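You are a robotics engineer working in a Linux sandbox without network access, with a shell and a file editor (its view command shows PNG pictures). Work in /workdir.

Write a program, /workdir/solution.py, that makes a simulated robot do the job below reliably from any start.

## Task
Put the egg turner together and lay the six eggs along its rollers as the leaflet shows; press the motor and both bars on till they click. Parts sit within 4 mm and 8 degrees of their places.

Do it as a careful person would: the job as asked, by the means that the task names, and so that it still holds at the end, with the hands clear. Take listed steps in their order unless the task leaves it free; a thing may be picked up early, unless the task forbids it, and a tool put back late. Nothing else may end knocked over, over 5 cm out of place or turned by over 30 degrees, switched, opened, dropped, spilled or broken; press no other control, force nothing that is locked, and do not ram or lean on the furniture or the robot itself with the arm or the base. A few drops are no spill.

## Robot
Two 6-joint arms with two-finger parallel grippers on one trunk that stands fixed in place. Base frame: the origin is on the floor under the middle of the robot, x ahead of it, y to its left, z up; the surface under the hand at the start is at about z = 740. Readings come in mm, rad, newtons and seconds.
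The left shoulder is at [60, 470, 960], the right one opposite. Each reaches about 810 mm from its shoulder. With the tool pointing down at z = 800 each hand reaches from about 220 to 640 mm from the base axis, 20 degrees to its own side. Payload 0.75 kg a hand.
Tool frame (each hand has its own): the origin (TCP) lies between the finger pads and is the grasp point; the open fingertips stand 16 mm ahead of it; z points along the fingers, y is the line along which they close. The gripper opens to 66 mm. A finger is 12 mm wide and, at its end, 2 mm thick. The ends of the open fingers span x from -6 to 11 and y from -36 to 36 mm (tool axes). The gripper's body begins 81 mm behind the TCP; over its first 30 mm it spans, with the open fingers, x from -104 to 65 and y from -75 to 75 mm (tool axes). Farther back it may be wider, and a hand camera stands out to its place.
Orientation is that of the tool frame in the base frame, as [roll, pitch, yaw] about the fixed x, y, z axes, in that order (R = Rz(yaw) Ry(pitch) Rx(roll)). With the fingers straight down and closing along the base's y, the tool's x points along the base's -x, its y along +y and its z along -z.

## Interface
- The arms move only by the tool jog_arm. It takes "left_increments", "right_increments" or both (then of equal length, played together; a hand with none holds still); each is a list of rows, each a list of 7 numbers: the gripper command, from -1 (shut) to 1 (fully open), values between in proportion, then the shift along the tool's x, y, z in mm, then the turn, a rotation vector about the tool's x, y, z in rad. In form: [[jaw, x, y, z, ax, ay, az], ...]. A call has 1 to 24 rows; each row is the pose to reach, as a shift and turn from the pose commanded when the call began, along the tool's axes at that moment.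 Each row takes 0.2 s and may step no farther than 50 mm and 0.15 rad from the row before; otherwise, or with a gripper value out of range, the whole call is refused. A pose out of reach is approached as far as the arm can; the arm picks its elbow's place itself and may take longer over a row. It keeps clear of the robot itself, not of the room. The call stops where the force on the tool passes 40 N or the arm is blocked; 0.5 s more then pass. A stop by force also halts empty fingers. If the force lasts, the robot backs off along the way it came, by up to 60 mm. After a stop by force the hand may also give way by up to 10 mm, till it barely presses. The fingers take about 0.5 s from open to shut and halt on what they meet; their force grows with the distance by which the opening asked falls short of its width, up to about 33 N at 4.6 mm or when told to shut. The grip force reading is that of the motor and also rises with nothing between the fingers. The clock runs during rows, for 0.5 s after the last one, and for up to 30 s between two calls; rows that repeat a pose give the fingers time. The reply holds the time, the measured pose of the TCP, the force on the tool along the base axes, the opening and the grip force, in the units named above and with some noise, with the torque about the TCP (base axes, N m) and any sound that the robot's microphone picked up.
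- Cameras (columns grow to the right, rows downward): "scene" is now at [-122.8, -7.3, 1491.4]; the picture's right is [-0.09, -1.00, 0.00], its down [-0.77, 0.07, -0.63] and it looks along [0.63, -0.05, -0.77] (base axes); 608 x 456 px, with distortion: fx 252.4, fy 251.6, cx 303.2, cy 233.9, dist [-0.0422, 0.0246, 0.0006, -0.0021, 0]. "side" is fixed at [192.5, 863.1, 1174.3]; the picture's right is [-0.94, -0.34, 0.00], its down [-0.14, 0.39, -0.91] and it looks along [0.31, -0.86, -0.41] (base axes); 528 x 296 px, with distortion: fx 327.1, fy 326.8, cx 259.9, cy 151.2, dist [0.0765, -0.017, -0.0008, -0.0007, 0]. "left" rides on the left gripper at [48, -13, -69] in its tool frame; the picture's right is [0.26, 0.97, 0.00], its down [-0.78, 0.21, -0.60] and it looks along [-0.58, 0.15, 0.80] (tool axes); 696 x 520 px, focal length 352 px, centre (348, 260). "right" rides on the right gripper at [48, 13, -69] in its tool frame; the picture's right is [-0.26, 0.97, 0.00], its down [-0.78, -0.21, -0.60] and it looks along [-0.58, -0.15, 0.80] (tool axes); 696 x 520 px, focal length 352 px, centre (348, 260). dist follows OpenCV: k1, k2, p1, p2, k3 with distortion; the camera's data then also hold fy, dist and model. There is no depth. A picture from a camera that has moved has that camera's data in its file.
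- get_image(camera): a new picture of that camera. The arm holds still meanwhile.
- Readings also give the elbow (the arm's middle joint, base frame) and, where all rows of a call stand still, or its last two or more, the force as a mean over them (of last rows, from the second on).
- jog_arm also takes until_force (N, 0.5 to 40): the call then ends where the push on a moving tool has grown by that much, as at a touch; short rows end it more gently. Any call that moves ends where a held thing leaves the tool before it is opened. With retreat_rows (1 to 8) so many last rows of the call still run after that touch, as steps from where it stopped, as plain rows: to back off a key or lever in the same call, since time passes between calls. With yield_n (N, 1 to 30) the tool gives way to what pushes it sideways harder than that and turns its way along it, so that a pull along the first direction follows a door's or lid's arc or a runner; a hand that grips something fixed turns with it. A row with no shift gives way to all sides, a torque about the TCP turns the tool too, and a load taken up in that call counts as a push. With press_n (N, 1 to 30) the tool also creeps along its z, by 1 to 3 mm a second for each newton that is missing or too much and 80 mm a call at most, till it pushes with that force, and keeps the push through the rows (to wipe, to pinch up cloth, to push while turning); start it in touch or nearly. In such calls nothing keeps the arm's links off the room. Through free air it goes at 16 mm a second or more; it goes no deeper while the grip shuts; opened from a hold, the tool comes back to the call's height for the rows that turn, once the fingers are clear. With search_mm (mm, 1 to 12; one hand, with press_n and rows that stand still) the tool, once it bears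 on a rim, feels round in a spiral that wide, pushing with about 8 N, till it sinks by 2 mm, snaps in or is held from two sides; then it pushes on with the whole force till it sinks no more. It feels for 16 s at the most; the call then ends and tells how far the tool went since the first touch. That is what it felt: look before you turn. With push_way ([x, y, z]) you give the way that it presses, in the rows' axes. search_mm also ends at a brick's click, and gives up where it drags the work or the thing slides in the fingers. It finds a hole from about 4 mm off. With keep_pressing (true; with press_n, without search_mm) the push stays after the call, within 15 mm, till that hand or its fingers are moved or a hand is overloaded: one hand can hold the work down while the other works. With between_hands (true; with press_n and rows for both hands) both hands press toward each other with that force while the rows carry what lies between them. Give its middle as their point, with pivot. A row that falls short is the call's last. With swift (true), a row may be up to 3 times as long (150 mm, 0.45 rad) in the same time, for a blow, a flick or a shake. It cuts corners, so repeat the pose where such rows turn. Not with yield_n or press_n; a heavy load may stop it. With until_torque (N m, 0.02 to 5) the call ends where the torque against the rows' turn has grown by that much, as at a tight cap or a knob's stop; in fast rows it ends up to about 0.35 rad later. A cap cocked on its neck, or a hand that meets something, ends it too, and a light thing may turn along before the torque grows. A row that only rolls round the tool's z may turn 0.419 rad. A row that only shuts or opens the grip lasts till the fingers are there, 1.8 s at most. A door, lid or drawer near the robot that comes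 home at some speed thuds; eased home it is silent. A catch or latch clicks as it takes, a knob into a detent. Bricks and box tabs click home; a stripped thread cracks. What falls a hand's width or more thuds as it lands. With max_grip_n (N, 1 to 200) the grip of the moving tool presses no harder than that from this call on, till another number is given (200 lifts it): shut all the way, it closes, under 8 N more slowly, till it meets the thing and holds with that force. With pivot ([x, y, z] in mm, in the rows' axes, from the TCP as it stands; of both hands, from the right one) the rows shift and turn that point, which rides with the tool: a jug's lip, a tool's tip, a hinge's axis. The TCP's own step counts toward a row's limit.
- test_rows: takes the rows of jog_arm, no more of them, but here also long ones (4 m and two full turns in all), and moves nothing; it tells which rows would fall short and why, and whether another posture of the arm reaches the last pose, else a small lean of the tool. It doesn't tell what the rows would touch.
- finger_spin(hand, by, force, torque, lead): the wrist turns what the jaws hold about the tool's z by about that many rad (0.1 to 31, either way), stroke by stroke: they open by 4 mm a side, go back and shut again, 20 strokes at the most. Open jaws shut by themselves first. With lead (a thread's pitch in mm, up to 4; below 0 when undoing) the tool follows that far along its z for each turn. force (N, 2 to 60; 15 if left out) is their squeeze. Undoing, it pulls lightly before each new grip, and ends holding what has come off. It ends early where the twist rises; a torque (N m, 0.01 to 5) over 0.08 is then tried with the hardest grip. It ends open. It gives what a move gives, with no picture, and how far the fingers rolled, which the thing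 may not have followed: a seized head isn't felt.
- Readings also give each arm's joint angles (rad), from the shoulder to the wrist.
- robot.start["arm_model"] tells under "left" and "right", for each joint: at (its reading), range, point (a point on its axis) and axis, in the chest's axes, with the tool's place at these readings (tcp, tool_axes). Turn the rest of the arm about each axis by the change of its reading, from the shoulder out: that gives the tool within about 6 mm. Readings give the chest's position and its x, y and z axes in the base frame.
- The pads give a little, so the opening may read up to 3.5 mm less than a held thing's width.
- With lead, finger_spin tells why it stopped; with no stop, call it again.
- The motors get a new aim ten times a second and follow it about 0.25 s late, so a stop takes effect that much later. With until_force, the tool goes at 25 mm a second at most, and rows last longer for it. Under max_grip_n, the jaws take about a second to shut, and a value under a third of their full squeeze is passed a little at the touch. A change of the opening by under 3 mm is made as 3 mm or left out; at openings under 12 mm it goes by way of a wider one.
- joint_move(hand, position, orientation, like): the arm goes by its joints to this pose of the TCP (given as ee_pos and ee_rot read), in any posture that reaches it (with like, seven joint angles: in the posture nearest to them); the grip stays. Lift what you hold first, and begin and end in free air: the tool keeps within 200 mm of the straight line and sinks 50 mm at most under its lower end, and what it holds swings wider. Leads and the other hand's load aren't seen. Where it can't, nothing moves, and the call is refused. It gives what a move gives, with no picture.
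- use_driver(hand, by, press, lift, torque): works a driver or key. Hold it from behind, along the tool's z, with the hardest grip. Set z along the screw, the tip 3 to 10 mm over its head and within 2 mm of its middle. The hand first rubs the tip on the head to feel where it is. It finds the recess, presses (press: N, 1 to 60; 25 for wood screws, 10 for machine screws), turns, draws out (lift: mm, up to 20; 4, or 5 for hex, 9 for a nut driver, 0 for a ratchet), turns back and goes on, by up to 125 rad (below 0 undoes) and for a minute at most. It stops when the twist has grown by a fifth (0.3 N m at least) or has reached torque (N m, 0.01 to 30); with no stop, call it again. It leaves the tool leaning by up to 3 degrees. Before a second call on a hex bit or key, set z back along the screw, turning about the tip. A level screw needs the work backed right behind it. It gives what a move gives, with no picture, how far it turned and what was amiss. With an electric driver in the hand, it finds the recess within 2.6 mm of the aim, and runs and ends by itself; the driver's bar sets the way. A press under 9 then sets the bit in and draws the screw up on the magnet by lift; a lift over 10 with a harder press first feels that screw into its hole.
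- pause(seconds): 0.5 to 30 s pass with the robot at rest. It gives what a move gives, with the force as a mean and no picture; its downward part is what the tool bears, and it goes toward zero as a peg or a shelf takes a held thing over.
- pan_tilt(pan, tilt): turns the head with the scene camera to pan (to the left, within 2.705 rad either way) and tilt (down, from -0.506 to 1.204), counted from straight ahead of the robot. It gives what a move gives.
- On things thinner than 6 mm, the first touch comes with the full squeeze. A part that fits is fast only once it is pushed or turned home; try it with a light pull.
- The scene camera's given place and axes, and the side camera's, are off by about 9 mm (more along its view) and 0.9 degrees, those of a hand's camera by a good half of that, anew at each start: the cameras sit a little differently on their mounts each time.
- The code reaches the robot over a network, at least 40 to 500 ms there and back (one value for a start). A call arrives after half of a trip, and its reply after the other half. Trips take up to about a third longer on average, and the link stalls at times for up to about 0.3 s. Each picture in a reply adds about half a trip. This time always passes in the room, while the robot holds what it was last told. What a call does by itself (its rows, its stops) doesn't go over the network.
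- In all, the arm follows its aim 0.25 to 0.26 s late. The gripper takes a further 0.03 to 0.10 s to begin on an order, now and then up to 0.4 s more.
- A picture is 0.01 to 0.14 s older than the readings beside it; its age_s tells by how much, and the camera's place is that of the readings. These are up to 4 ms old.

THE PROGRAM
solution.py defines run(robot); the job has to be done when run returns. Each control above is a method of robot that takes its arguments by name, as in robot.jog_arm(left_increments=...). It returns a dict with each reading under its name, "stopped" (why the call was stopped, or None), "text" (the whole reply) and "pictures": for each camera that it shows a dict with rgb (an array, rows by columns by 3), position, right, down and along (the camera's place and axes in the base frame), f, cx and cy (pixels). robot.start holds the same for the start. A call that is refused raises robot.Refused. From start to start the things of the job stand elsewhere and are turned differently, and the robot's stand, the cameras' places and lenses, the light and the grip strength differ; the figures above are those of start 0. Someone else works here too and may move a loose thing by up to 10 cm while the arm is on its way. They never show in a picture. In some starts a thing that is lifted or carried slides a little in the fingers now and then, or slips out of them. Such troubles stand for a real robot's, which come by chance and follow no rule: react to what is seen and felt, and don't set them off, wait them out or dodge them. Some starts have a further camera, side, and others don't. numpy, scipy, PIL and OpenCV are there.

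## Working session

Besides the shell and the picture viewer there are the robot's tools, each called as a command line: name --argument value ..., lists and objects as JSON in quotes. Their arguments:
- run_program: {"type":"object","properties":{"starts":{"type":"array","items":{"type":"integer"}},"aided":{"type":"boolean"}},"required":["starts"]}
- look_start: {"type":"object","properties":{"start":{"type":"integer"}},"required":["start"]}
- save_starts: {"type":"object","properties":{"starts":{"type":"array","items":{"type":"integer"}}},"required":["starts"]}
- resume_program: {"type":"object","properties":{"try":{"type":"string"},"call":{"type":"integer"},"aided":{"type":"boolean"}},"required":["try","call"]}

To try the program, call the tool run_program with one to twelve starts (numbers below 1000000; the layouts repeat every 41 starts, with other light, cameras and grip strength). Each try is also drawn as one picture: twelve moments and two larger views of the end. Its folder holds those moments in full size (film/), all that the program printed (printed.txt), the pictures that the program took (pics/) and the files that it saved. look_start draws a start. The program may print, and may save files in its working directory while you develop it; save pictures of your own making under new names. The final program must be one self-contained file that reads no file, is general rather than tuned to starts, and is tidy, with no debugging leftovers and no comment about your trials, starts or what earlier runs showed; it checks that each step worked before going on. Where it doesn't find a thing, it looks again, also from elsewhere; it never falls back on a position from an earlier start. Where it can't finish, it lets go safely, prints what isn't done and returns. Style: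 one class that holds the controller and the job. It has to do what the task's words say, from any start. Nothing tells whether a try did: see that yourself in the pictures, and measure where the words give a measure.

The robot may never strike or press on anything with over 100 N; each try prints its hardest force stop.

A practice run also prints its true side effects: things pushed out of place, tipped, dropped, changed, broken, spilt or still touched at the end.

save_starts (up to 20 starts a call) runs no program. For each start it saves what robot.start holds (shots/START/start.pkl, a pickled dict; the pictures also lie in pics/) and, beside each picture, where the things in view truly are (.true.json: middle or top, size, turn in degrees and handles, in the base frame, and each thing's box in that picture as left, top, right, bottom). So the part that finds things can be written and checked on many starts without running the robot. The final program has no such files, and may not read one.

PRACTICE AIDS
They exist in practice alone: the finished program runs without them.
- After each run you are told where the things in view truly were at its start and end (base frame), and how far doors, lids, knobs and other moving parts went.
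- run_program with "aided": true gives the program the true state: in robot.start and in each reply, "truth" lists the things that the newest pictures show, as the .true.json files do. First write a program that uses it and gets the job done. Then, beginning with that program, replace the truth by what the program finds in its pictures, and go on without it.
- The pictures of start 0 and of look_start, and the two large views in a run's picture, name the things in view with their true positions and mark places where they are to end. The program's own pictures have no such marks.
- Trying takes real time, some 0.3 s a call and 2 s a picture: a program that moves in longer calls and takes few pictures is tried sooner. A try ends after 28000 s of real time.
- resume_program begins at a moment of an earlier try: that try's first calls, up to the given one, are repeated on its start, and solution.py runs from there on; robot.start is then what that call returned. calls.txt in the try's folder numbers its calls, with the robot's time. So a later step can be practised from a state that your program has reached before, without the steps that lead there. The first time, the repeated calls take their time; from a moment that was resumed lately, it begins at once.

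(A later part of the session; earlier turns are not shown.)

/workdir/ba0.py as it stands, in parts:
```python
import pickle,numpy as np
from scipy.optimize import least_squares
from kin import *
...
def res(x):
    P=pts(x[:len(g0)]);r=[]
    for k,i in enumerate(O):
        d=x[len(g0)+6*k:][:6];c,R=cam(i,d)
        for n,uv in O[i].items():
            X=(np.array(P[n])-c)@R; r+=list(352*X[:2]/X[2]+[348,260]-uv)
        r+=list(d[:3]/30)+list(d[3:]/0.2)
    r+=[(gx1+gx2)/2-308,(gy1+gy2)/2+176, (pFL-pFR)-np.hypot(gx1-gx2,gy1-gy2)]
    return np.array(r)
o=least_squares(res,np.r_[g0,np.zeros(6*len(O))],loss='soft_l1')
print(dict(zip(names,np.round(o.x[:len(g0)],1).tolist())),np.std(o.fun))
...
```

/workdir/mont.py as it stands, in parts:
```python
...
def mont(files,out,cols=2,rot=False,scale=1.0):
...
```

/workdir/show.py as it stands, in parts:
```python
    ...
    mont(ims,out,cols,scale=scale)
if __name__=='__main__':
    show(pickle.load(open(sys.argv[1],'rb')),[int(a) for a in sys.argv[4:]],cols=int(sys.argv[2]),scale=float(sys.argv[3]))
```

View /workdir/v/a.png

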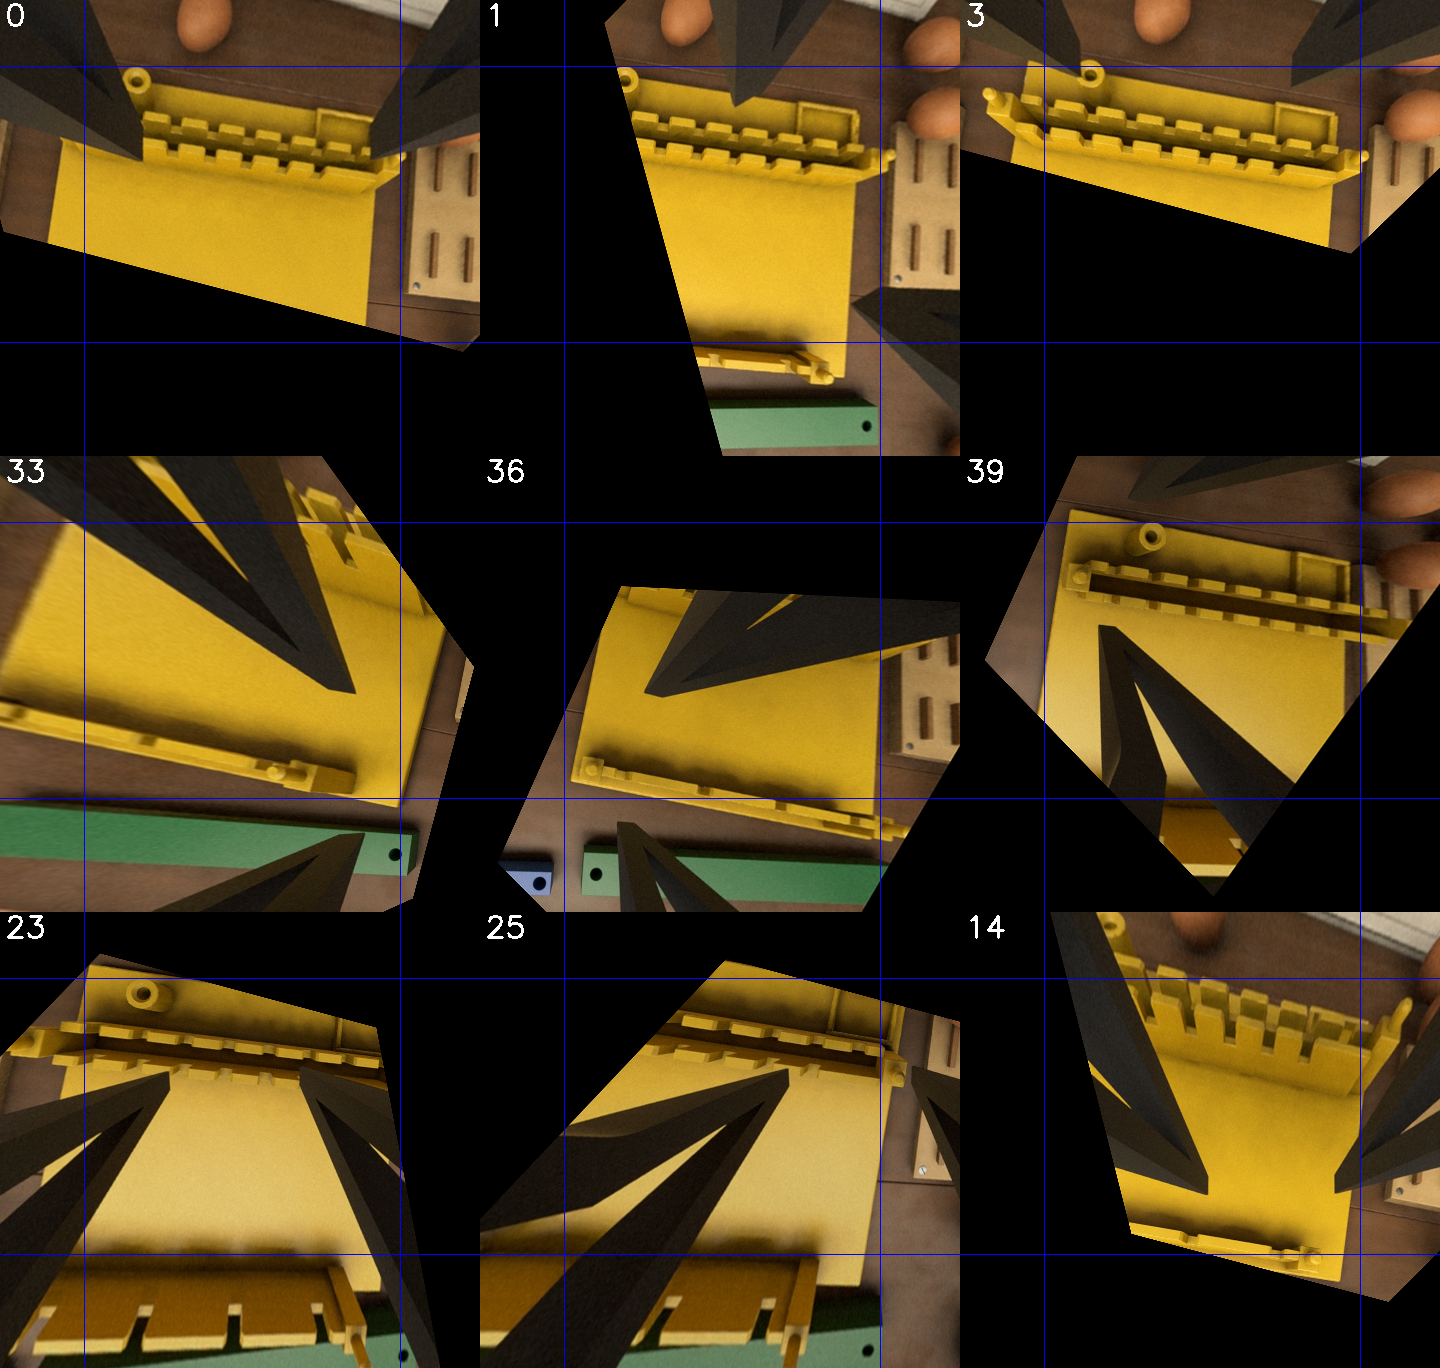

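```bash
cd /workdir; python3 - <<'EOF'
import pickle,numpy as np
C=pickle.load(open('ba0.pkl','rb'))
def ray(i,uv):
    c,R=C[i]; d=R@np.array([(uv[0]-348)/352,(uv[1]-260)/352,1]); return c,d/np.linalg.norm(d)
def onz(i,uv,z): c,d=ray(i,uv); return np.round(c+d*(z-c[2])/d[2],1)
def onx(i,uv,x): c,d=ray(i,uv); return np.round(c+d*(x-c[0])/d[0],1)
s=1.3
for z in (768,772,776):
  print(z)
  print(' img7 inner top far edge', [onz(7,(u/s,v/s),z) for u,v in [(157,91),(345,65),(390,58),(478,46),(525,42),(617,27)]])
  print(' img23 inner top', [onz(23,(u-696,v-1040),z) for u,v in [(762,1268),(790,1264),(828,1261),(878,1256)]])
  print(' img7 outer top far edge', [onz(7,(u/s,v/s),z) for u,v in [(207,178),(250,173),(293,168),(363,162),(406,156),(478,148),(526,140),(600,133)]])
  print(' img25 outer top far edge', [onz(25,(u-1392,v-1040),z) for u,v in [(1811,1165),(1770,1169),(1741,1172),(1680,1178),(1650,1182),(1590,1187)]])
  print(' img25 outer top near edge', [onz(25,(u-1392,v-1040),z) for u,v in [(1811,1186),(1770,1190),(1741,1193),(1680,1198)]])
  print(' img14 near wall top', [onz(14,(u/s,(v-676)/s),z) for u,v in [(336,745),(380,740),(420,735),(660,708),(714,703),(425,766),(662,742)]])
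  print(' img14 post top', [onz(14,(u/s,(v-676)/s),z) for u,v in [(258,715),(325,709),(340,793),(285,798)]])
  print(' img7 post top', [onz(7,(u/s,v/s),z) for u,v in [(82,110),(138,100),(183,175),(130,180)]])
EOF
```

```text
768
 img7 inner top far edge [array([ 523., -264.,  768.]), array([ 522.5, -221.7,  768. ]), array([ 522.2, -212.2,  768. ]), array([ 522. , -194.2,  768. ]), array([ 522.4, -184.9,  768. ]), array([ 521.8, -167.3,  768. ])]
 img23 inner top [array([517.2, -29.9, 768. ]), array([517.9, -41.8, 768. ]), array([517.9, -57.1, 768. ]), array([518.3, -77. , 768. ])]
 img7 outer top far edge [array([ 543.2, -263.3,  768. ]), array([ 543.1, -251.9,  768. ]), array([ 542.9, -240.8,  768. ]), array([ 543.2, -223.4,  768. ]), array([ 542.8, -212.8,  768. ]), array([ 542.6, -195.8,  768. ]), array([ 541.9, -184.7,  768. ]), array([ 542. , -168.2,  768. ])]
 img25 outer top far edge [array([ 544. , -262.5,  768. ]), array([ 543.4, -250.8,  768. ]), array([ 542.9, -242.5,  768. ]), array([ 542. , -224.7,  768. ]), array([ 541.2, -215.7,  768. ]), array([ 540.5, -197.6,  768. ])]
 img25 outer top near edge [array([ 538.1, -262.8,  768. ]), array([ 537.5, -250.8,  768. ]), array([ 537. , -242.2,  768. ]), array([ 536.2, -223.9,  768. ])]
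 img14 near wall top [array([ 365. , -239.3,  768. ]), array([ 364.7, -229.4,  768. ]), array([ 364.3, -220.6,  768. ]), array([ 362.6, -172. ,  768. ]), array([ 362.4, -161.8,  768. ]), array([ 370.2, -220.1,  768. ]), array([ 368.5, -170.4,  768. ])]
 img14 post top [array([ 358.5, -255.2,  768. ]), array([ 358.4, -240.2,  768. ]), array([ 374.6, -240.5,  768. ]), array([ 375., -254.,  768.])]
 img7 post top [array([ 524.9, -283.3,  768. ]), array([ 524.2, -269.3,  768. ]), array([ 541.9, -268.9,  768. ]), array([ 541.7, -283.1,  768. ])]
772
 img7 inner top far edge [array([ 521.9, -261.3,  772. ]), array([ 521.4, -220.7,  772. ]), array([ 521.2, -211.5,  772. ]), array([ 521. , -194.2,  772. ]), array([ 521.3, -185.2,  772. ]), array([ 520.8, -168.3,  772. ])]
 img23 inner top [array([518.6, -33.9, 772. ]), array([519.3, -45.3, 772. ]), array([519.3, -60.2, 772. ]), array([519.7, -79.4, 772. ])]
 img7 outer top far edge [array([ 541.4, -260.6,  772. ]), array([ 541.2, -249.7,  772. ]), array([ 541.1, -239. ,  772. ]), array([ 541.3, -222.2,  772. ]), array([ 541. , -212.1,  772. ]), array([ 540.8, -195.7,  772. ]), array([ 540.1, -185. ,  772. ]), array([ 540.2, -169.2,  772. ])]
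 img25 outer top far edge [array([ 544.6, -261.8,  772. ]), array([ 544.1, -250.6,  772. ]), array([ 543.6, -242.6,  772. ]), array([ 542.7, -225.4,  772. ]), array([ 542. , -216.8,  772. ]), array([ 541.3, -199.4,  772. ])]
 img25 outer top near edge [array([ 539. , -262.1,  772. ]), array([ 538.4, -250.6,  772. ]), array([ 537.9, -242.3,  772. ]), array([ 537.2, -224.7,  772. ])]
 img14 near wall top [array([ 364.7, -238. ,  772. ]), array([ 364.4, -228.5,  772. ]), array([ 364., -220.,  772.]), array([ 362.3, -173.1,  772. ]), array([ 362.1, -163.3,  772. ]), array([ 369.7, -219.5,  772. ]), array([ 368.1, -171.6,  772. ])]
 img14 post top [array([ 358.4, -253.3,  772. ]), array([ 358.3, -238.9,  772. ]), array([ 373.9, -239.2,  772. ]), array([ 374.3, -252.2,  772. ])]
 img7 post top [array([ 523.7, -279.9,  772. ]), array([ 523.1, -266.4,  772. ]), array([ 540.1, -266. ,  772. ]), array([ 540. , -279.7,  772. ])]
776
 img7 inner top far edge [array([ 520.8, -258.6,  776. ]), array([ 520.4, -219.6,  776. ]), array([ 520.2, -210.7,  776. ]), array([ 520. , -194.1,  776. ]), array([ 520.3, -185.6,  776. ]), array([ 519.7, -169.3,  776. ])]
 img23 inner top [array([519.9, -37.8, 776. ]), array([520.6, -48.9, 776. ]), array([520.6, -63.2, 776. ]), array([521. , -81.8, 776. ])]
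 img7 outer top far edge [array([ 539.6, -258. ,  776. ]), array([ 539.4, -247.5,  776. ]), array([ 539.3, -237.2,  776. ]), array([ 539.5, -221.1,  776. ]), array([ 539.1, -211.3,  776. ]), array([ 539. , -195.6,  776. ]), array([ 538.3, -185.4,  776. ]), array([ 538.5, -170.1,  776. ])]
 img25 outer top far edge [array([ 545.3, -261.1,  776. ]), array([ 544.8, -250.4,  776. ]), array([ 544.3, -242.7,  776. ]), array([ 543.5, -226.2,  776. ]), array([ 542.8, -217.9,  776. ]), array([ 542.1, -201.2,  776. ])]
 img25 outer top near edge [array([ 539.9, -261.4,  776. ]), array([ 539.3, -250.4,  776. ]), array([ 538.8, -242.4,  776. ]), array([ 538.2, -225.5,  776. ])]
 img14 near wall top [array([ 364.3, -236.7,  776. ]), array([ 364. , -227.5,  776. ]), array([ 363.6, -219.4,  776. ]), array([ 362.1, -174.2,  776. ]), array([ 361.9, -164.8,  776. ]), array([ 369.1, -218.9,  776. ]), array([ 367.6, -172.7,  776. ])]
 img14 post top [array([ 358.3, -251.5,  776. ]), array([ 358.2, -237.6,  776. ]), array([ 373.2, -237.8,  776. ]), array([ 373.6, -250.4,  776. ])]
 img7 post top [array([ 522.6, -276.5,  776. ]), array([ 522. , -263.5,  776. ]), array([ 538.3, -263.1,  776. ]), array([ 538.2, -276.3,  776. ])]
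```

```bash
cd /workdir; cat > geo.py <<'EOF'
import numpy as np, cv2
from scipy.spatial import ConvexHull
from kin import Rot
F=352.;C0=np.array([348.,260.])
def hull_planes(pts):
    e=ConvexHull(pts).equations
    return np.unique(np.round(e,6),axis=0)
def box_pts(x0,x1,y0,y1,z0,z1): return np.array([(x,y,z) for x in(x0,x1) for y in(y0,y1) for z in(z0,z1)],float)
def box_edges(x0,x1,y0,y1,z0,z1,bottom=True):
    c=[(x0,y0),(x1,y0),(x1,y1),(x0,y1)];E=[]
    for i in range(4):
        a,b=c[i],c[(i+1)%4]
        E+=[((*a,z1),(*b,z1)),((*a,z0),(*a,z1))]
        if bottom:E+=[((*a,z0),(*b,z0))]
    return E
def ring(cx,cy,z,r,n=16):
    a=np.linspace(0,2*np.pi,n+1); r=r*(1+0.5*(1/np.cos(np.pi/n)-1)*1.33)
    P=np.c_[cx+r*np.cos(a),cy+r*np.sin(a),np.full(n+1,z)]
    return [(tuple(P[i]),tuple(P[i+1])) for i in range(n)]
def cyl_pts(cx,cy,z0,z1,r,n=10):
    a=np.linspace(0,2*np.pi,n,endpoint=False)
    return np.array([(cx+r*np.cos(t),cy+r*np.sin(t),z) for t in a for z in(z0,z1)])
def stack(planes):
    m=max(len(p) for p in planes); A=np.zeros((len(planes),m,4)); A[:,:,3]=-1
    for i,p in enumerate(planes): A[i,:len(p)]=p
    return A
def hidden(A,c,P,eps=0.25):
    d=c-P; L=np.linalg.norm(d,axis=1); d=d/L[:,None]
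    out=np.zeros(len(P),bool)
    for pl in A:
        num=P@pl[:,:3].T+pl[:,3]+eps; den=d@pl[:,:3].T
        with np.errstate(all='ignore'): t=-num/den
        t0=np.where(den<0,t,np.where((den==0)&(num>0),1e9,0)).max(1); t1=np.where(den>0,t,1e9).min(1)
        out|=(np.maximum(t0,0)<np.minimum(t1,L))
    return out
def proj(c,R,P,K=(352.,352.,348.,260.,0.)):
    X=(P-c)@R; u=X[...,:2]/X[...,2:]
    u=u*(1+K[4]*(u*u).sum(-1,keepdims=True))
    return u*[K[0],K[1]]+[K[2],K[3]],X[...,2]
def grad(rgb,s=0.8):
    im=cv2.GaussianBlur(np.sqrt(rgb.astype(np.float32)+10)*16,(0,0),s)
    return cv2.Sobel(im,cv2.CV_32F,1,0,scale=1/8),cv2.Sobel(im,cv2.CV_32F,0,1,scale=1/8)
def profile(G,uv,n,t,rad,half=2):
    s=np.arange(-rad,rad+1,dtype=np.float32); acc=0
    for k in range(-half,half+1):
        Q=(uv[:,None]+n[:,None]*s[None,:,None]+t[:,None]*k).astype(np.float32)
        gx=cv2.remap(G[0],Q[...,0],Q[...,1],cv2.INTER_LINEAR);gy=cv2.remap(G[1],Q[...,0],Q[...,1],cv2.INTER_LINEAR)
        acc=acc+gx*n[:,None,0:1]+gy*n[:,None,1:2]
    return np.linalg.norm(acc,axis=-1)/(2*half+1)
def peaks(pr,rad,sig):
    s=np.arange(-rad,rad+1)
    pk=np.zeros_like(pr,bool); pk[:,1:-1]=(pr[:,1:-1]>=pr[:,:-2])&(pr[:,1:-1]>pr[:,2:])
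    sc=np.where(pk,np.minimum(pr,12)*np.exp(-0.5*(s/sig)**2),0); j=sc.argmax(1); i=np.arange(len(pr)); j=np.clip(j,1,2*rad-1)
    a,b,c=pr[i,j-1],pr[i,j],pr[i,j+1]
    off=j-rad+np.clip(0.5*(a-c)/np.minimum(a-2*b+c,-1e-6),-0.5,0.5)
    return off,np.where(sc[i,j]>0,b,0)
EOF
cat > fm.py <<'EOF'
from geo import *
G0=dict(x0=356,x1=583,y0=-285,y1=-19,zp=745,n0=363.5,n1=369.5,i0=516,i1=521.5,o0=536.5,o1=542,zw=772,zs=760,zc=768,hw=3.8,hm=5,yr=-216,d=27.1,ym=-245,
 wy0=-261,wy1=-33,pNx=366.6,pN0=-246,pN1=-32.5,pa=7.5,zN=775,pFx=531,pF0=-272,pF1=-24.5,pb=8,pby=7,zF=775,pr=3.8,zg=784,ch=1.,tx=566,ty=-72,tR=9,tr=4.5,tz=764,kx0=544,kx1=583,ky0=-274,ky1=-221,kt=3,kz=749)
def frame(g,solids=False):
    g=type('G',(),g); E=[];S=[]
    E+=box_edges(g.x0,g.x1,g.y0,g.y1,740,g.zp,False); S+=[box_pts(g.x0,g.x1,g.y0,g.y1,740,g.zp)]
    def wall(xa,xb,ya,yb,slots):
        S.append(box_pts(xa,xb,ya,yb,g.zp,g.zs))
        prof=[(ya,g.zp),(ya,g.zw)];last=[(ya,g.zs),(ya,g.zw)]
        for y in slots:
            l=[(y-g.hm,g.zw),(y-g.hw,g.zc),(y-g.hw,g.zs)];r=[(y+g.hw,g.zs),(y+g.hw,g.zc),(y+g.hm,g.zw)]
            prof+=l+r; S.append(np.array([(x,*p) for p in last+l for x in(xa,xb)])); last=r
        prof+=[(yb,g.zw),(yb,g.zp)]; S.append(np.array([(x,*p) for p in last+[(yb,g.zw),(yb,g.zs)] for x in(xa,xb)]))
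        for a,b in zip(prof,prof[1:]):
            for x in(xa,xb):E.append(((x,*a),(x,*b)))
        for p in prof[1:-1]:
            if p[1]!=g.zc:E.append(((xa,*p),(xb,*p)))
    ys=[g.yr+k*g.d for k in range(7)]
    wall(g.n0,g.n1,g.pN0+g.pa,g.pN1-g.pa,ys[::2]);wall(g.i0,g.i1,g.wy0,g.wy1,ys);wall(g.o0,g.o1,g.wy0,g.wy1,[g.ym]+ys)
    for x,y,a,b,z in[(g.pNx,g.pN0,g.pa,g.pa,g.zN),(g.pNx,g.pN1,g.pa,g.pa,g.zN),(g.pFx,g.pF0,g.pb,g.pby,g.zF),(g.pFx,g.pF1,g.pb,g.pby,g.zF)]:
        E+=box_edges(x-a,x+a,y-b,y+b,g.zp,z,False);S+=[box_pts(x-a,x+a,y-b,y+b,g.zp,z),cyl_pts(x,y,z,g.zg-g.ch,g.pr)]
        E+=ring(x,y,g.zg,g.pr-g.ch,10)+ring(x,y,g.zg-g.ch,g.pr,10)
    E+=ring(g.tx,g.ty,g.tz,g.tR)+ring(g.tx,g.ty,g.tz,g.tr,12);S+=[cyl_pts(g.tx,g.ty,g.zp,g.tz,g.tR)]
    E+=box_edges(g.kx0,g.kx1,g.ky0,g.ky1,g.zp,g.kz,False)+box_edges(g.kx0+g.kt,g.kx1-g.kt,g.ky0+g.kt,g.ky1-g.kt,g.zp,g.kz,False)
    if solids: return stack([hull_planes(s) for s in S])
    return np.array(E,float)
def samples(E,step=3.):
    L=np.linalg.norm(E[:,1]-E[:,0],axis=1);I=[];T=[]
    for i,l in enumerate(L):
        n=max(1,int(l/step)); I+=[i]*n;T+=list((np.arange(n)+.5)/n)
    return np.array(I),np.array(T)
def pts(E,I,T): return E[I,0]+(E[I,1]-E[I,0])*T[:,None]
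FM=np.zeros((520,696),np.uint8)
for p in ([(0,350),(70,345),(240,205),(262,238),(215,520),(0,520)],[(480,146),(696,150),(696,520),(650,520),(480,192)]): cv2.fillPoly(FM,[np.array(p)],1)
FM=cv2.dilate(FM,np.ones((9,9),np.uint8))
def visible(A,c,R,P,K):
    uv,z=proj(c,R,P,K); ok=(z>10)&(uv[:,0]>3)&(uv[:,0]<692)&(uv[:,1]>3)&(uv[:,1]<516)
    j=np.where(ok)[0]; j=j[FM[uv[j,1].astype(int),uv[j,0].astype(int)]==0]
    return j[~hidden(A,c,P[j])]
def overlay(rgb,g,c,R,K,s=2):
    E=frame(g);I,T=samples(E,0.7);P=pts(E,I,T);j=visible(frame(g,True),c,R,P,K);uv,_=proj(c,R,P[j],K)
    im=cv2.resize((255*(rgb/255.)**.8).astype(np.uint8),None,fx=s,fy=s,interpolation=cv2.INTER_CUBIC)
    u=np.round((uv+.5)*s-.5).astype(int); im[u[:,1],u[:,0]]=(0,0,255); im[u[:,1],u[:,0]+1]=(0,0,255); return im
EOF
python3 - <<'EOF'
import pickle
from fm import *; from mont import mont
S=pickle.load(open('s1.pkl','rb'));C=pickle.load(open('ba0.pkl','rb'));K=(352.,352.,348.,260.,0.)
mont([overlay(S[i]['pic']['rgb'],G0,*C[i],K,1.4) for i in (7,14,25,39)],'v/a.png')
EOF
```

```text
(no output)
```

View /workdir/v/a.png

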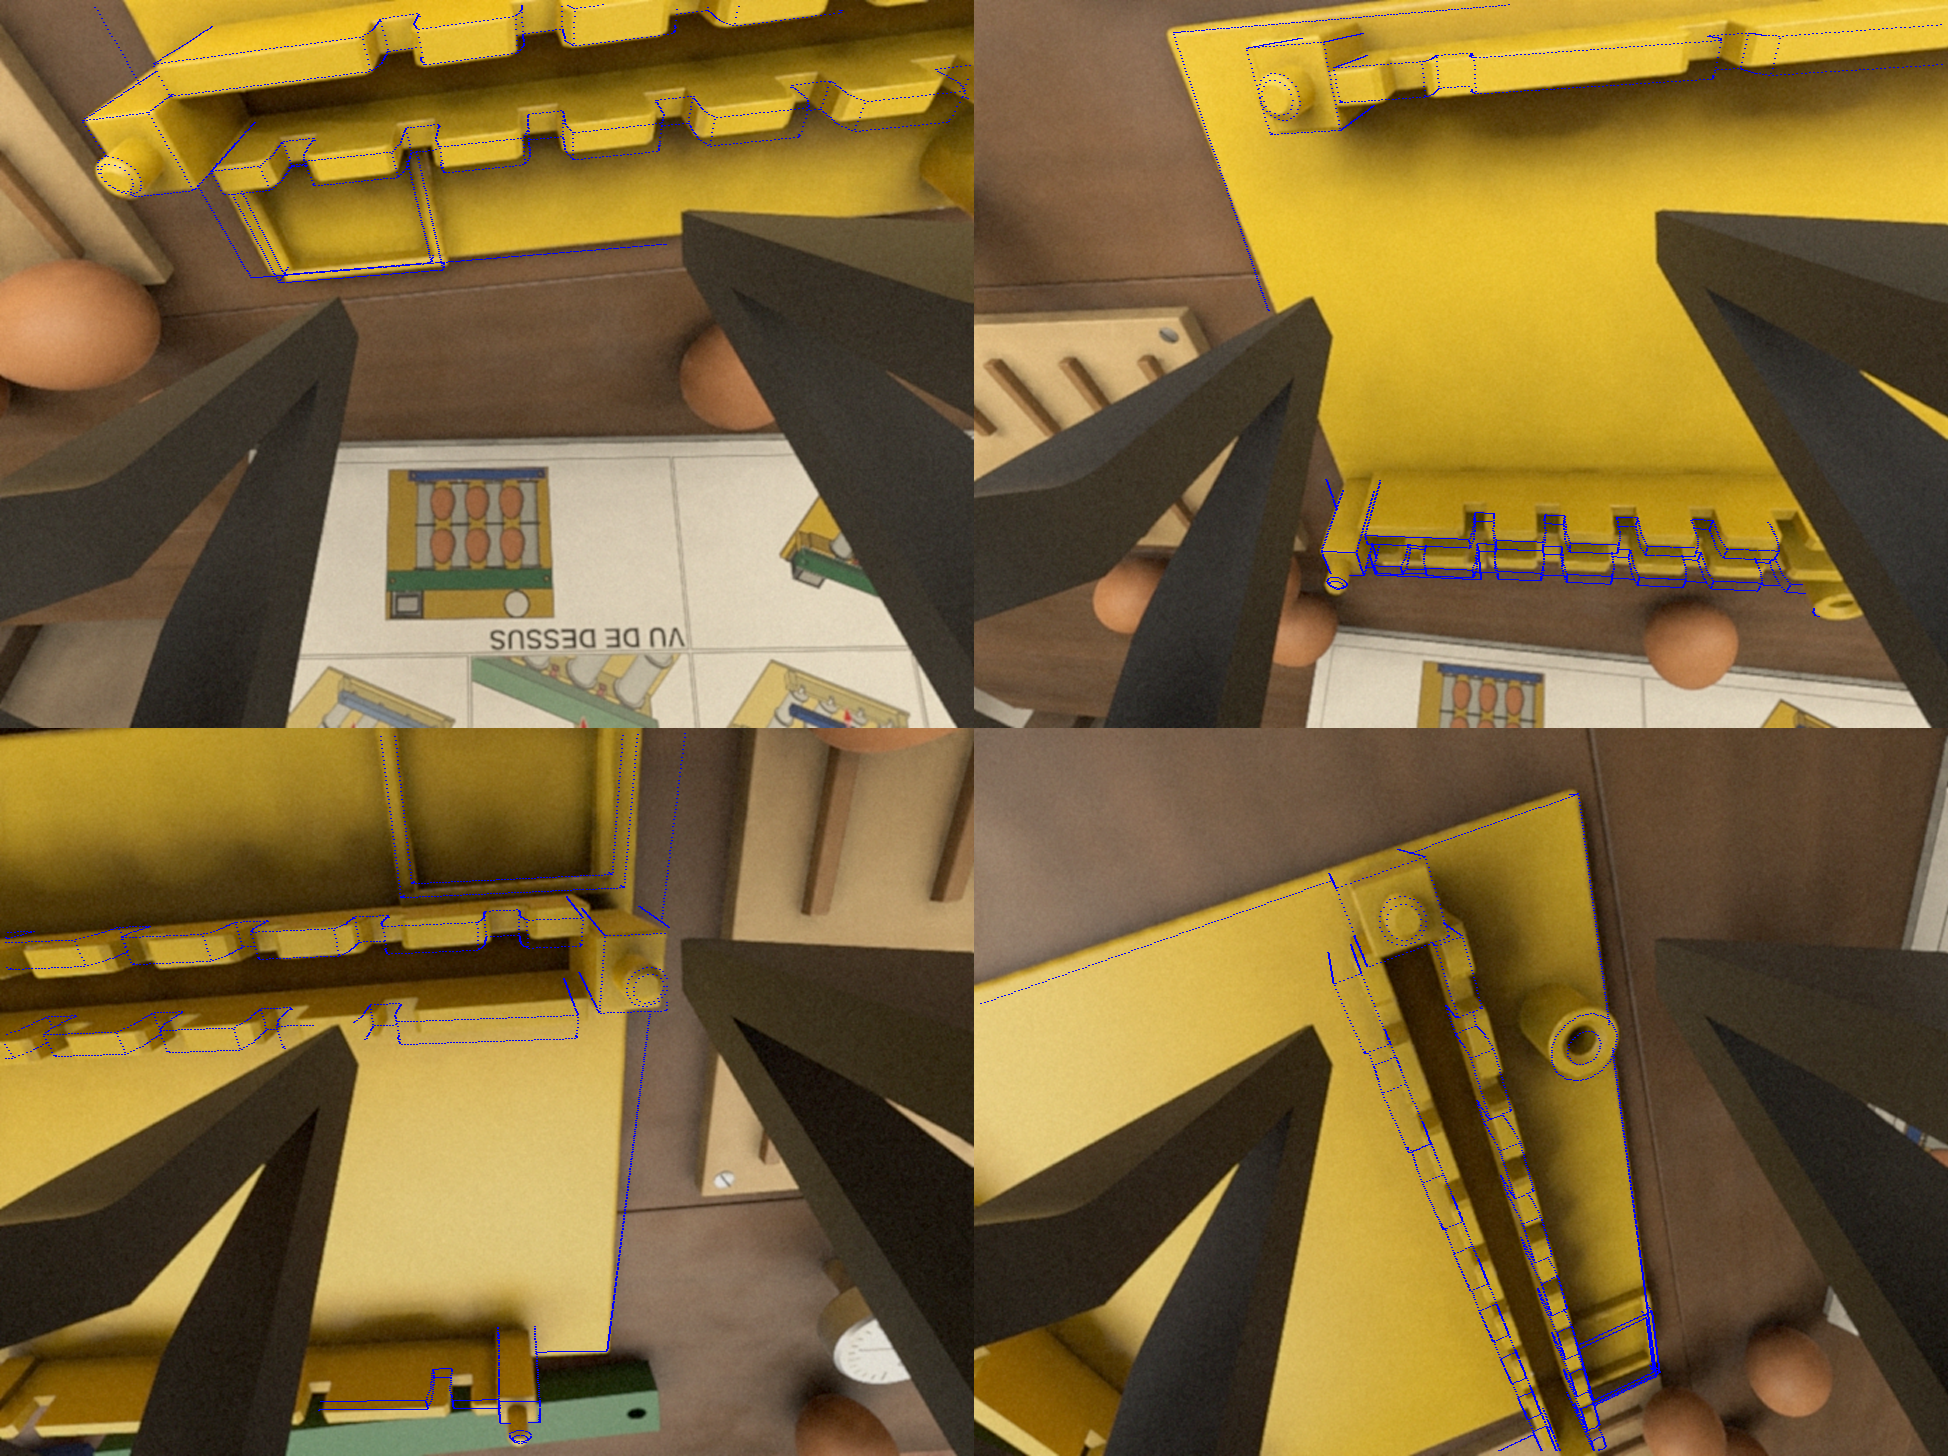

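```bash
cd /workdir; cat > ba1.py <<'EOF'
import pickle
from fm import *; from mont import mont
def measure(Gd,A,E,I,T,c,R,K,rad,sig):
    P=pts(E,I,T);j=visible(A,c,R,P,K)
    d=E[I[j],1]-E[I[j],0];d/=np.linalg.norm(d,axis=1)[:,None]
    uv,_=proj(c,R,P[j],K);t=proj(c,R,P[j]+d*.5,K)[0]-uv;l=np.linalg.norm(t,axis=1);t/=l[:,None]+1e-9;n=t[:,::-1]*[1,-1]
    off,st=peaks(profile(Gd,uv,n,t,rad),rad,sig)
    k=(st>1.5)&(l>0.15)
    return j[k],n[k],uv[k]+n[k]*off[k,None],np.minimum(st[k],8)/8
def move(c,R,d): return c+d[:3],Rot.from_rotvec(d[3:]).as_matrix()@R
def ba(S,C,g,K,rad,sig,free,freeK=False,its=2,scale=1.,extra=None):
    E=frame(g);I,T=samples(E,2.5);A=frame(g,True)
    M={i:measure(S[i].setdefault('G',None) or S[i].__setitem__('G',grad(S[i]['pic']['rgb'])) or S[i]['G'],A,E,I,T,*C[i],K,rad,sig) for i in C}
    nk=5 if freeK else 0
    for it in range(its):
        P=pts(frame(g),I,T);dP=[pts(frame({**g,k:g[k]+.01}),I,T) for k in free];ng=len(free)+nk
        n=ng+6*len(C);H=np.zeros((n,n));b=np.zeros(n);st={}
        for a,i in enumerate(C):
            j,nn,q,w0=M[i];c,R=C[i]
            f=lambda c,R,P,K:((proj(c,R,P[j],K)[0]-q)*nn).sum(1)
            r=f(c,R,P,K);J=[(f(c,R,p,K)-r)/.01 for p in dP]
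            for k in range(nk):J.append((f(c,R,P,np.array(K)+np.eye(5)[k]*1e-4)-r)/1e-4)
            for k in range(6):J.append((f(*move(c,R,np.eye(6)[k]*1e-5),P,K)-r)/1e-5)
            J=np.array(J).T;w=w0/(1+(r/scale)**2);ix=np.r_[np.arange(ng),ng+6*a+np.arange(6)]
            H[np.ix_(ix,ix)]+=J.T@(J*w[:,None]);b[ix]+=J.T@(w*r);st[i]=(len(r),round(float(np.mean(np.abs(r)<1)),2))
        H+=np.diag(np.r_[np.full(len(free),.3),np.full(nk,1e-3),np.tile([.01,.01,.01,30,30,30],len(C))])
        d=-np.linalg.solve(H,b)
        g={**g,**{k:g[k]+d[a] for a,k in enumerate(free)}}
        if freeK:K=np.array(K)+d[len(free):ng]
        C={i:move(*C[i],d[ng+6*a:][:6]) for a,i in enumerate(C)}
    return C,g,K,st
if __name__=='__main__':
    S=pickle.load(open('s1.pkl','rb'));C=pickle.load(open('ba0.pkl','rb'));K=(352.,352.,348.,260.,0.)
    import sys
    src=open('ba0.py').read().split("o=least_squares(res,")[0].replace("(pFL-pFR)-np.hypot(gx1-gx2,gy1-gy2)]","(pFL-pFR)-np.hypot(gx1-gx2,gy1-gy2),10*(pFL-pNL),10*(pFL-pFR-246),10*(zP-746)]")
    D={};exec(src,D)
    o=D['least_squares'](D['res'],np.r_[D['g0'],np.zeros(72)],loss='soft_l1',x_scale='jac')
    print(dict(zip(D['names'],np.round(o.x[:23],1).tolist())),np.std(o.fun))
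    C={i:D['cam'](i,o.x[23+6*k:][:6]) for k,i in enumerate(D['O'])}
    P=D['pts'](o.x[:23])
    for i in C:
        print(i,' '.join(f'{n}{np.round(proj(*C[i],np.array(P[n],float))[0]-uv,1)}' for n,uv in D['O'][i].items()))
    pickle.dump(C,open('ba0b.pkl','wb'))
EOF
python3 ba1.py
```

```text
{'xN': 354.9, 'xF': 585.6, 'yL': -21.5, 'yR': -287.3, 'zP': 746.0, 'pNx': 368.0, 'pFx': 533.2, 'pNL': -27.7, 'pNR': -244.5, 'pFL': -27.7, 'pFR': -273.7, 'zpeg': 787.0, 'tx': 568.4, 'ty': -75.3, 'tz': 766.7, 'pkx': 587.2, 'pkL': -223.8, 'pkR': -277.5, 'pkz': 746.1, 'gx1': 294.3, 'gy1': -51.9, 'gx2': 321.5, 'gy2': -300.4} 0.9033688489315389
1 pegNR[-0.6  0.3] cNR[-2.1  0.2] pegFR[1.7 0.2] tube[-0.4  0.2] gR[ 0.8 -3.6] pkFL[-0.1  0.6] pkFR[ 2.  -0.9]
3 pegFR[-0.3 -0.1] pegFL[-0.3  0.4] tube[ 0.9 -0.5] pkFR[1.3 0.5] pkFL[-1.2 -0.3]
30 pegFR[ 0.3 -0.6] pegFL[ 0.1 -0.8] cFR[-1.6  0.9] tube[3.4 0. ] pegNL[-1.8  1.4] pkFR[-0.  -0.7] pkFL[0.9 0.8]
33 cNR[2.8 1.7] pegNR[-5.2 -0.2] pegNL[0.3 1. ] gR[-0.1 -0.6] gL[-0.1 -1.7]
36 cNL[ 0.7 -0. ] pegNL[-0.3 -0.3] pegNR[-0.2 -0.1] gL[-0.1  0.6]
39 cFL[ 0.  -0.1] pegFL[0.1 0.1] tube[-0.3  0. ] pkFL[ 0.7 -0.4] pkFR[-0.5  0.4]
23 tube[-0.  -1.2] cFL[0.1 1.8] pegNR[1.4 0.9] gR[-1.  -0.6] gL[-0.4 -0.4]
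25 pegFR[0.  0.1] cNR[-0.4 -1.2] pegNR[-0.1  0.1] gR[0.5 0.7]
7 pegFR[ 0. -0.] pkFR[-0.  0.] pkFL[-0. -0.]
9 pegFL[-0. -0.] tube[0. 0.]
14 pegNR[ 0.4 -0.4] cNR[-0.8  0.5] pegFR[ 0.4 -0.5] tube[-0.2  0.5]
24 pegNR[-0.3 -0.1] pegNL[0.  0.1] cNR[ 2.1 -0.4] gR[-0.7  0.4]
```

```bash
cd /workdir; cat > ba2.py <<'EOF'
from ba1 import *
S=pickle.load(open('s1.pkl','rb'));C=pickle.load(open('ba0b.pkl','rb'));K=(352.,352.,348.,260.,0.)
g=dict(G0);g.update(x0=355,x1=586,y0=-285,y1=-19,zp=746,pNx=368,pFx=533,pN1=-27.7,pF1=-27.7,pN0=-244.5,pF0=-273.7,zg=787,tx=568.4,ty=-75.3,tz=766.7,kx1=585,ky0=-278,ky1=-224,kz=750,n0=365,n1=371,i0=519,i1=525,o0=539,o1=545,kx0=546,zw=775,zs=763,zc=771,zN=778,zF=778,yr=-219,ym=-247.5,d=26.6,wy0=-264,wy1=-36)
free=[k for k in g if k not in('pF0','pF1','pFx','zp')]
for rad,sig,sc in [(14,10,6)]*4+[(8,5,3)]*4+[(5,3,1.5)]*4+[(3,2,1)]*3:
    C,g,K,st=ba(S,C,g,K,rad,sig,free,scale=sc)
print({k:round(float(v),1) for k,v in g.items()},st)
pickle.dump((C,g,K),open('ba2.pkl','wb'))
mont([overlay(S[i]['pic']['rgb'],g,*C[i],K,1.0) for i in (7,14,25,39,30,33,36,3,1)],'v/a.png',3)
EOF
time python3 ba2.py
```

```text
{'x0': 358.1, 'x1': 590.7, 'y0': -283.7, 'y1': -17.3, 'zp': 746.0, 'n0': 367.1, 'n1': 373.5, 'i0': 519.9, 'i1': 526.0, 'o0': 540.1, 'o1': 546.2, 'zw': 774.6, 'zs': 762.8, 'zc': 774.4, 'hw': 4.6, 'hm': 4.2, 'yr': -221.0, 'd': 28.2, 'ym': -249.2, 'wy0': -266.6, 'wy1': -34.8, 'pNx': 369.6, 'pN0': -242.6, 'pN1': -30.8, 'pa': 7.4, 'zN': 774.8, 'pFx': 533.0, 'pF0': -273.7, 'pF1': -27.7, 'pb': 8.1, 'pby': 7.1, 'zF': 783.0, 'pr': 4.0, 'zg': 793.1, 'ch': 0.0, 'tx': 570.2, 'ty': -75.9, 'tR': 10.1, 'tr': 4.3, 'tz': 772.7, 'kx0': 546.6, 'kx1': 589.0, 'ky0': -280.0, 'ky1': -222.7, 'kt': 3.8, 'kz': 752.1} {1: (1017, 0.84), 3: (1042, 0.88), 30: (1078, 0.73), 33: (658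, 0.76), 36: (574, 0.85), 39: (1070, 0.82), 23: (945, 0.83), 25: (769, 0.81), 7: (611, 0.84), 9: (357, 0.54), 14: (809, 0.77), 24: (822, 0.79)}
real	0m7.155s
user	0m10.646s
sys	0m0.172s
```

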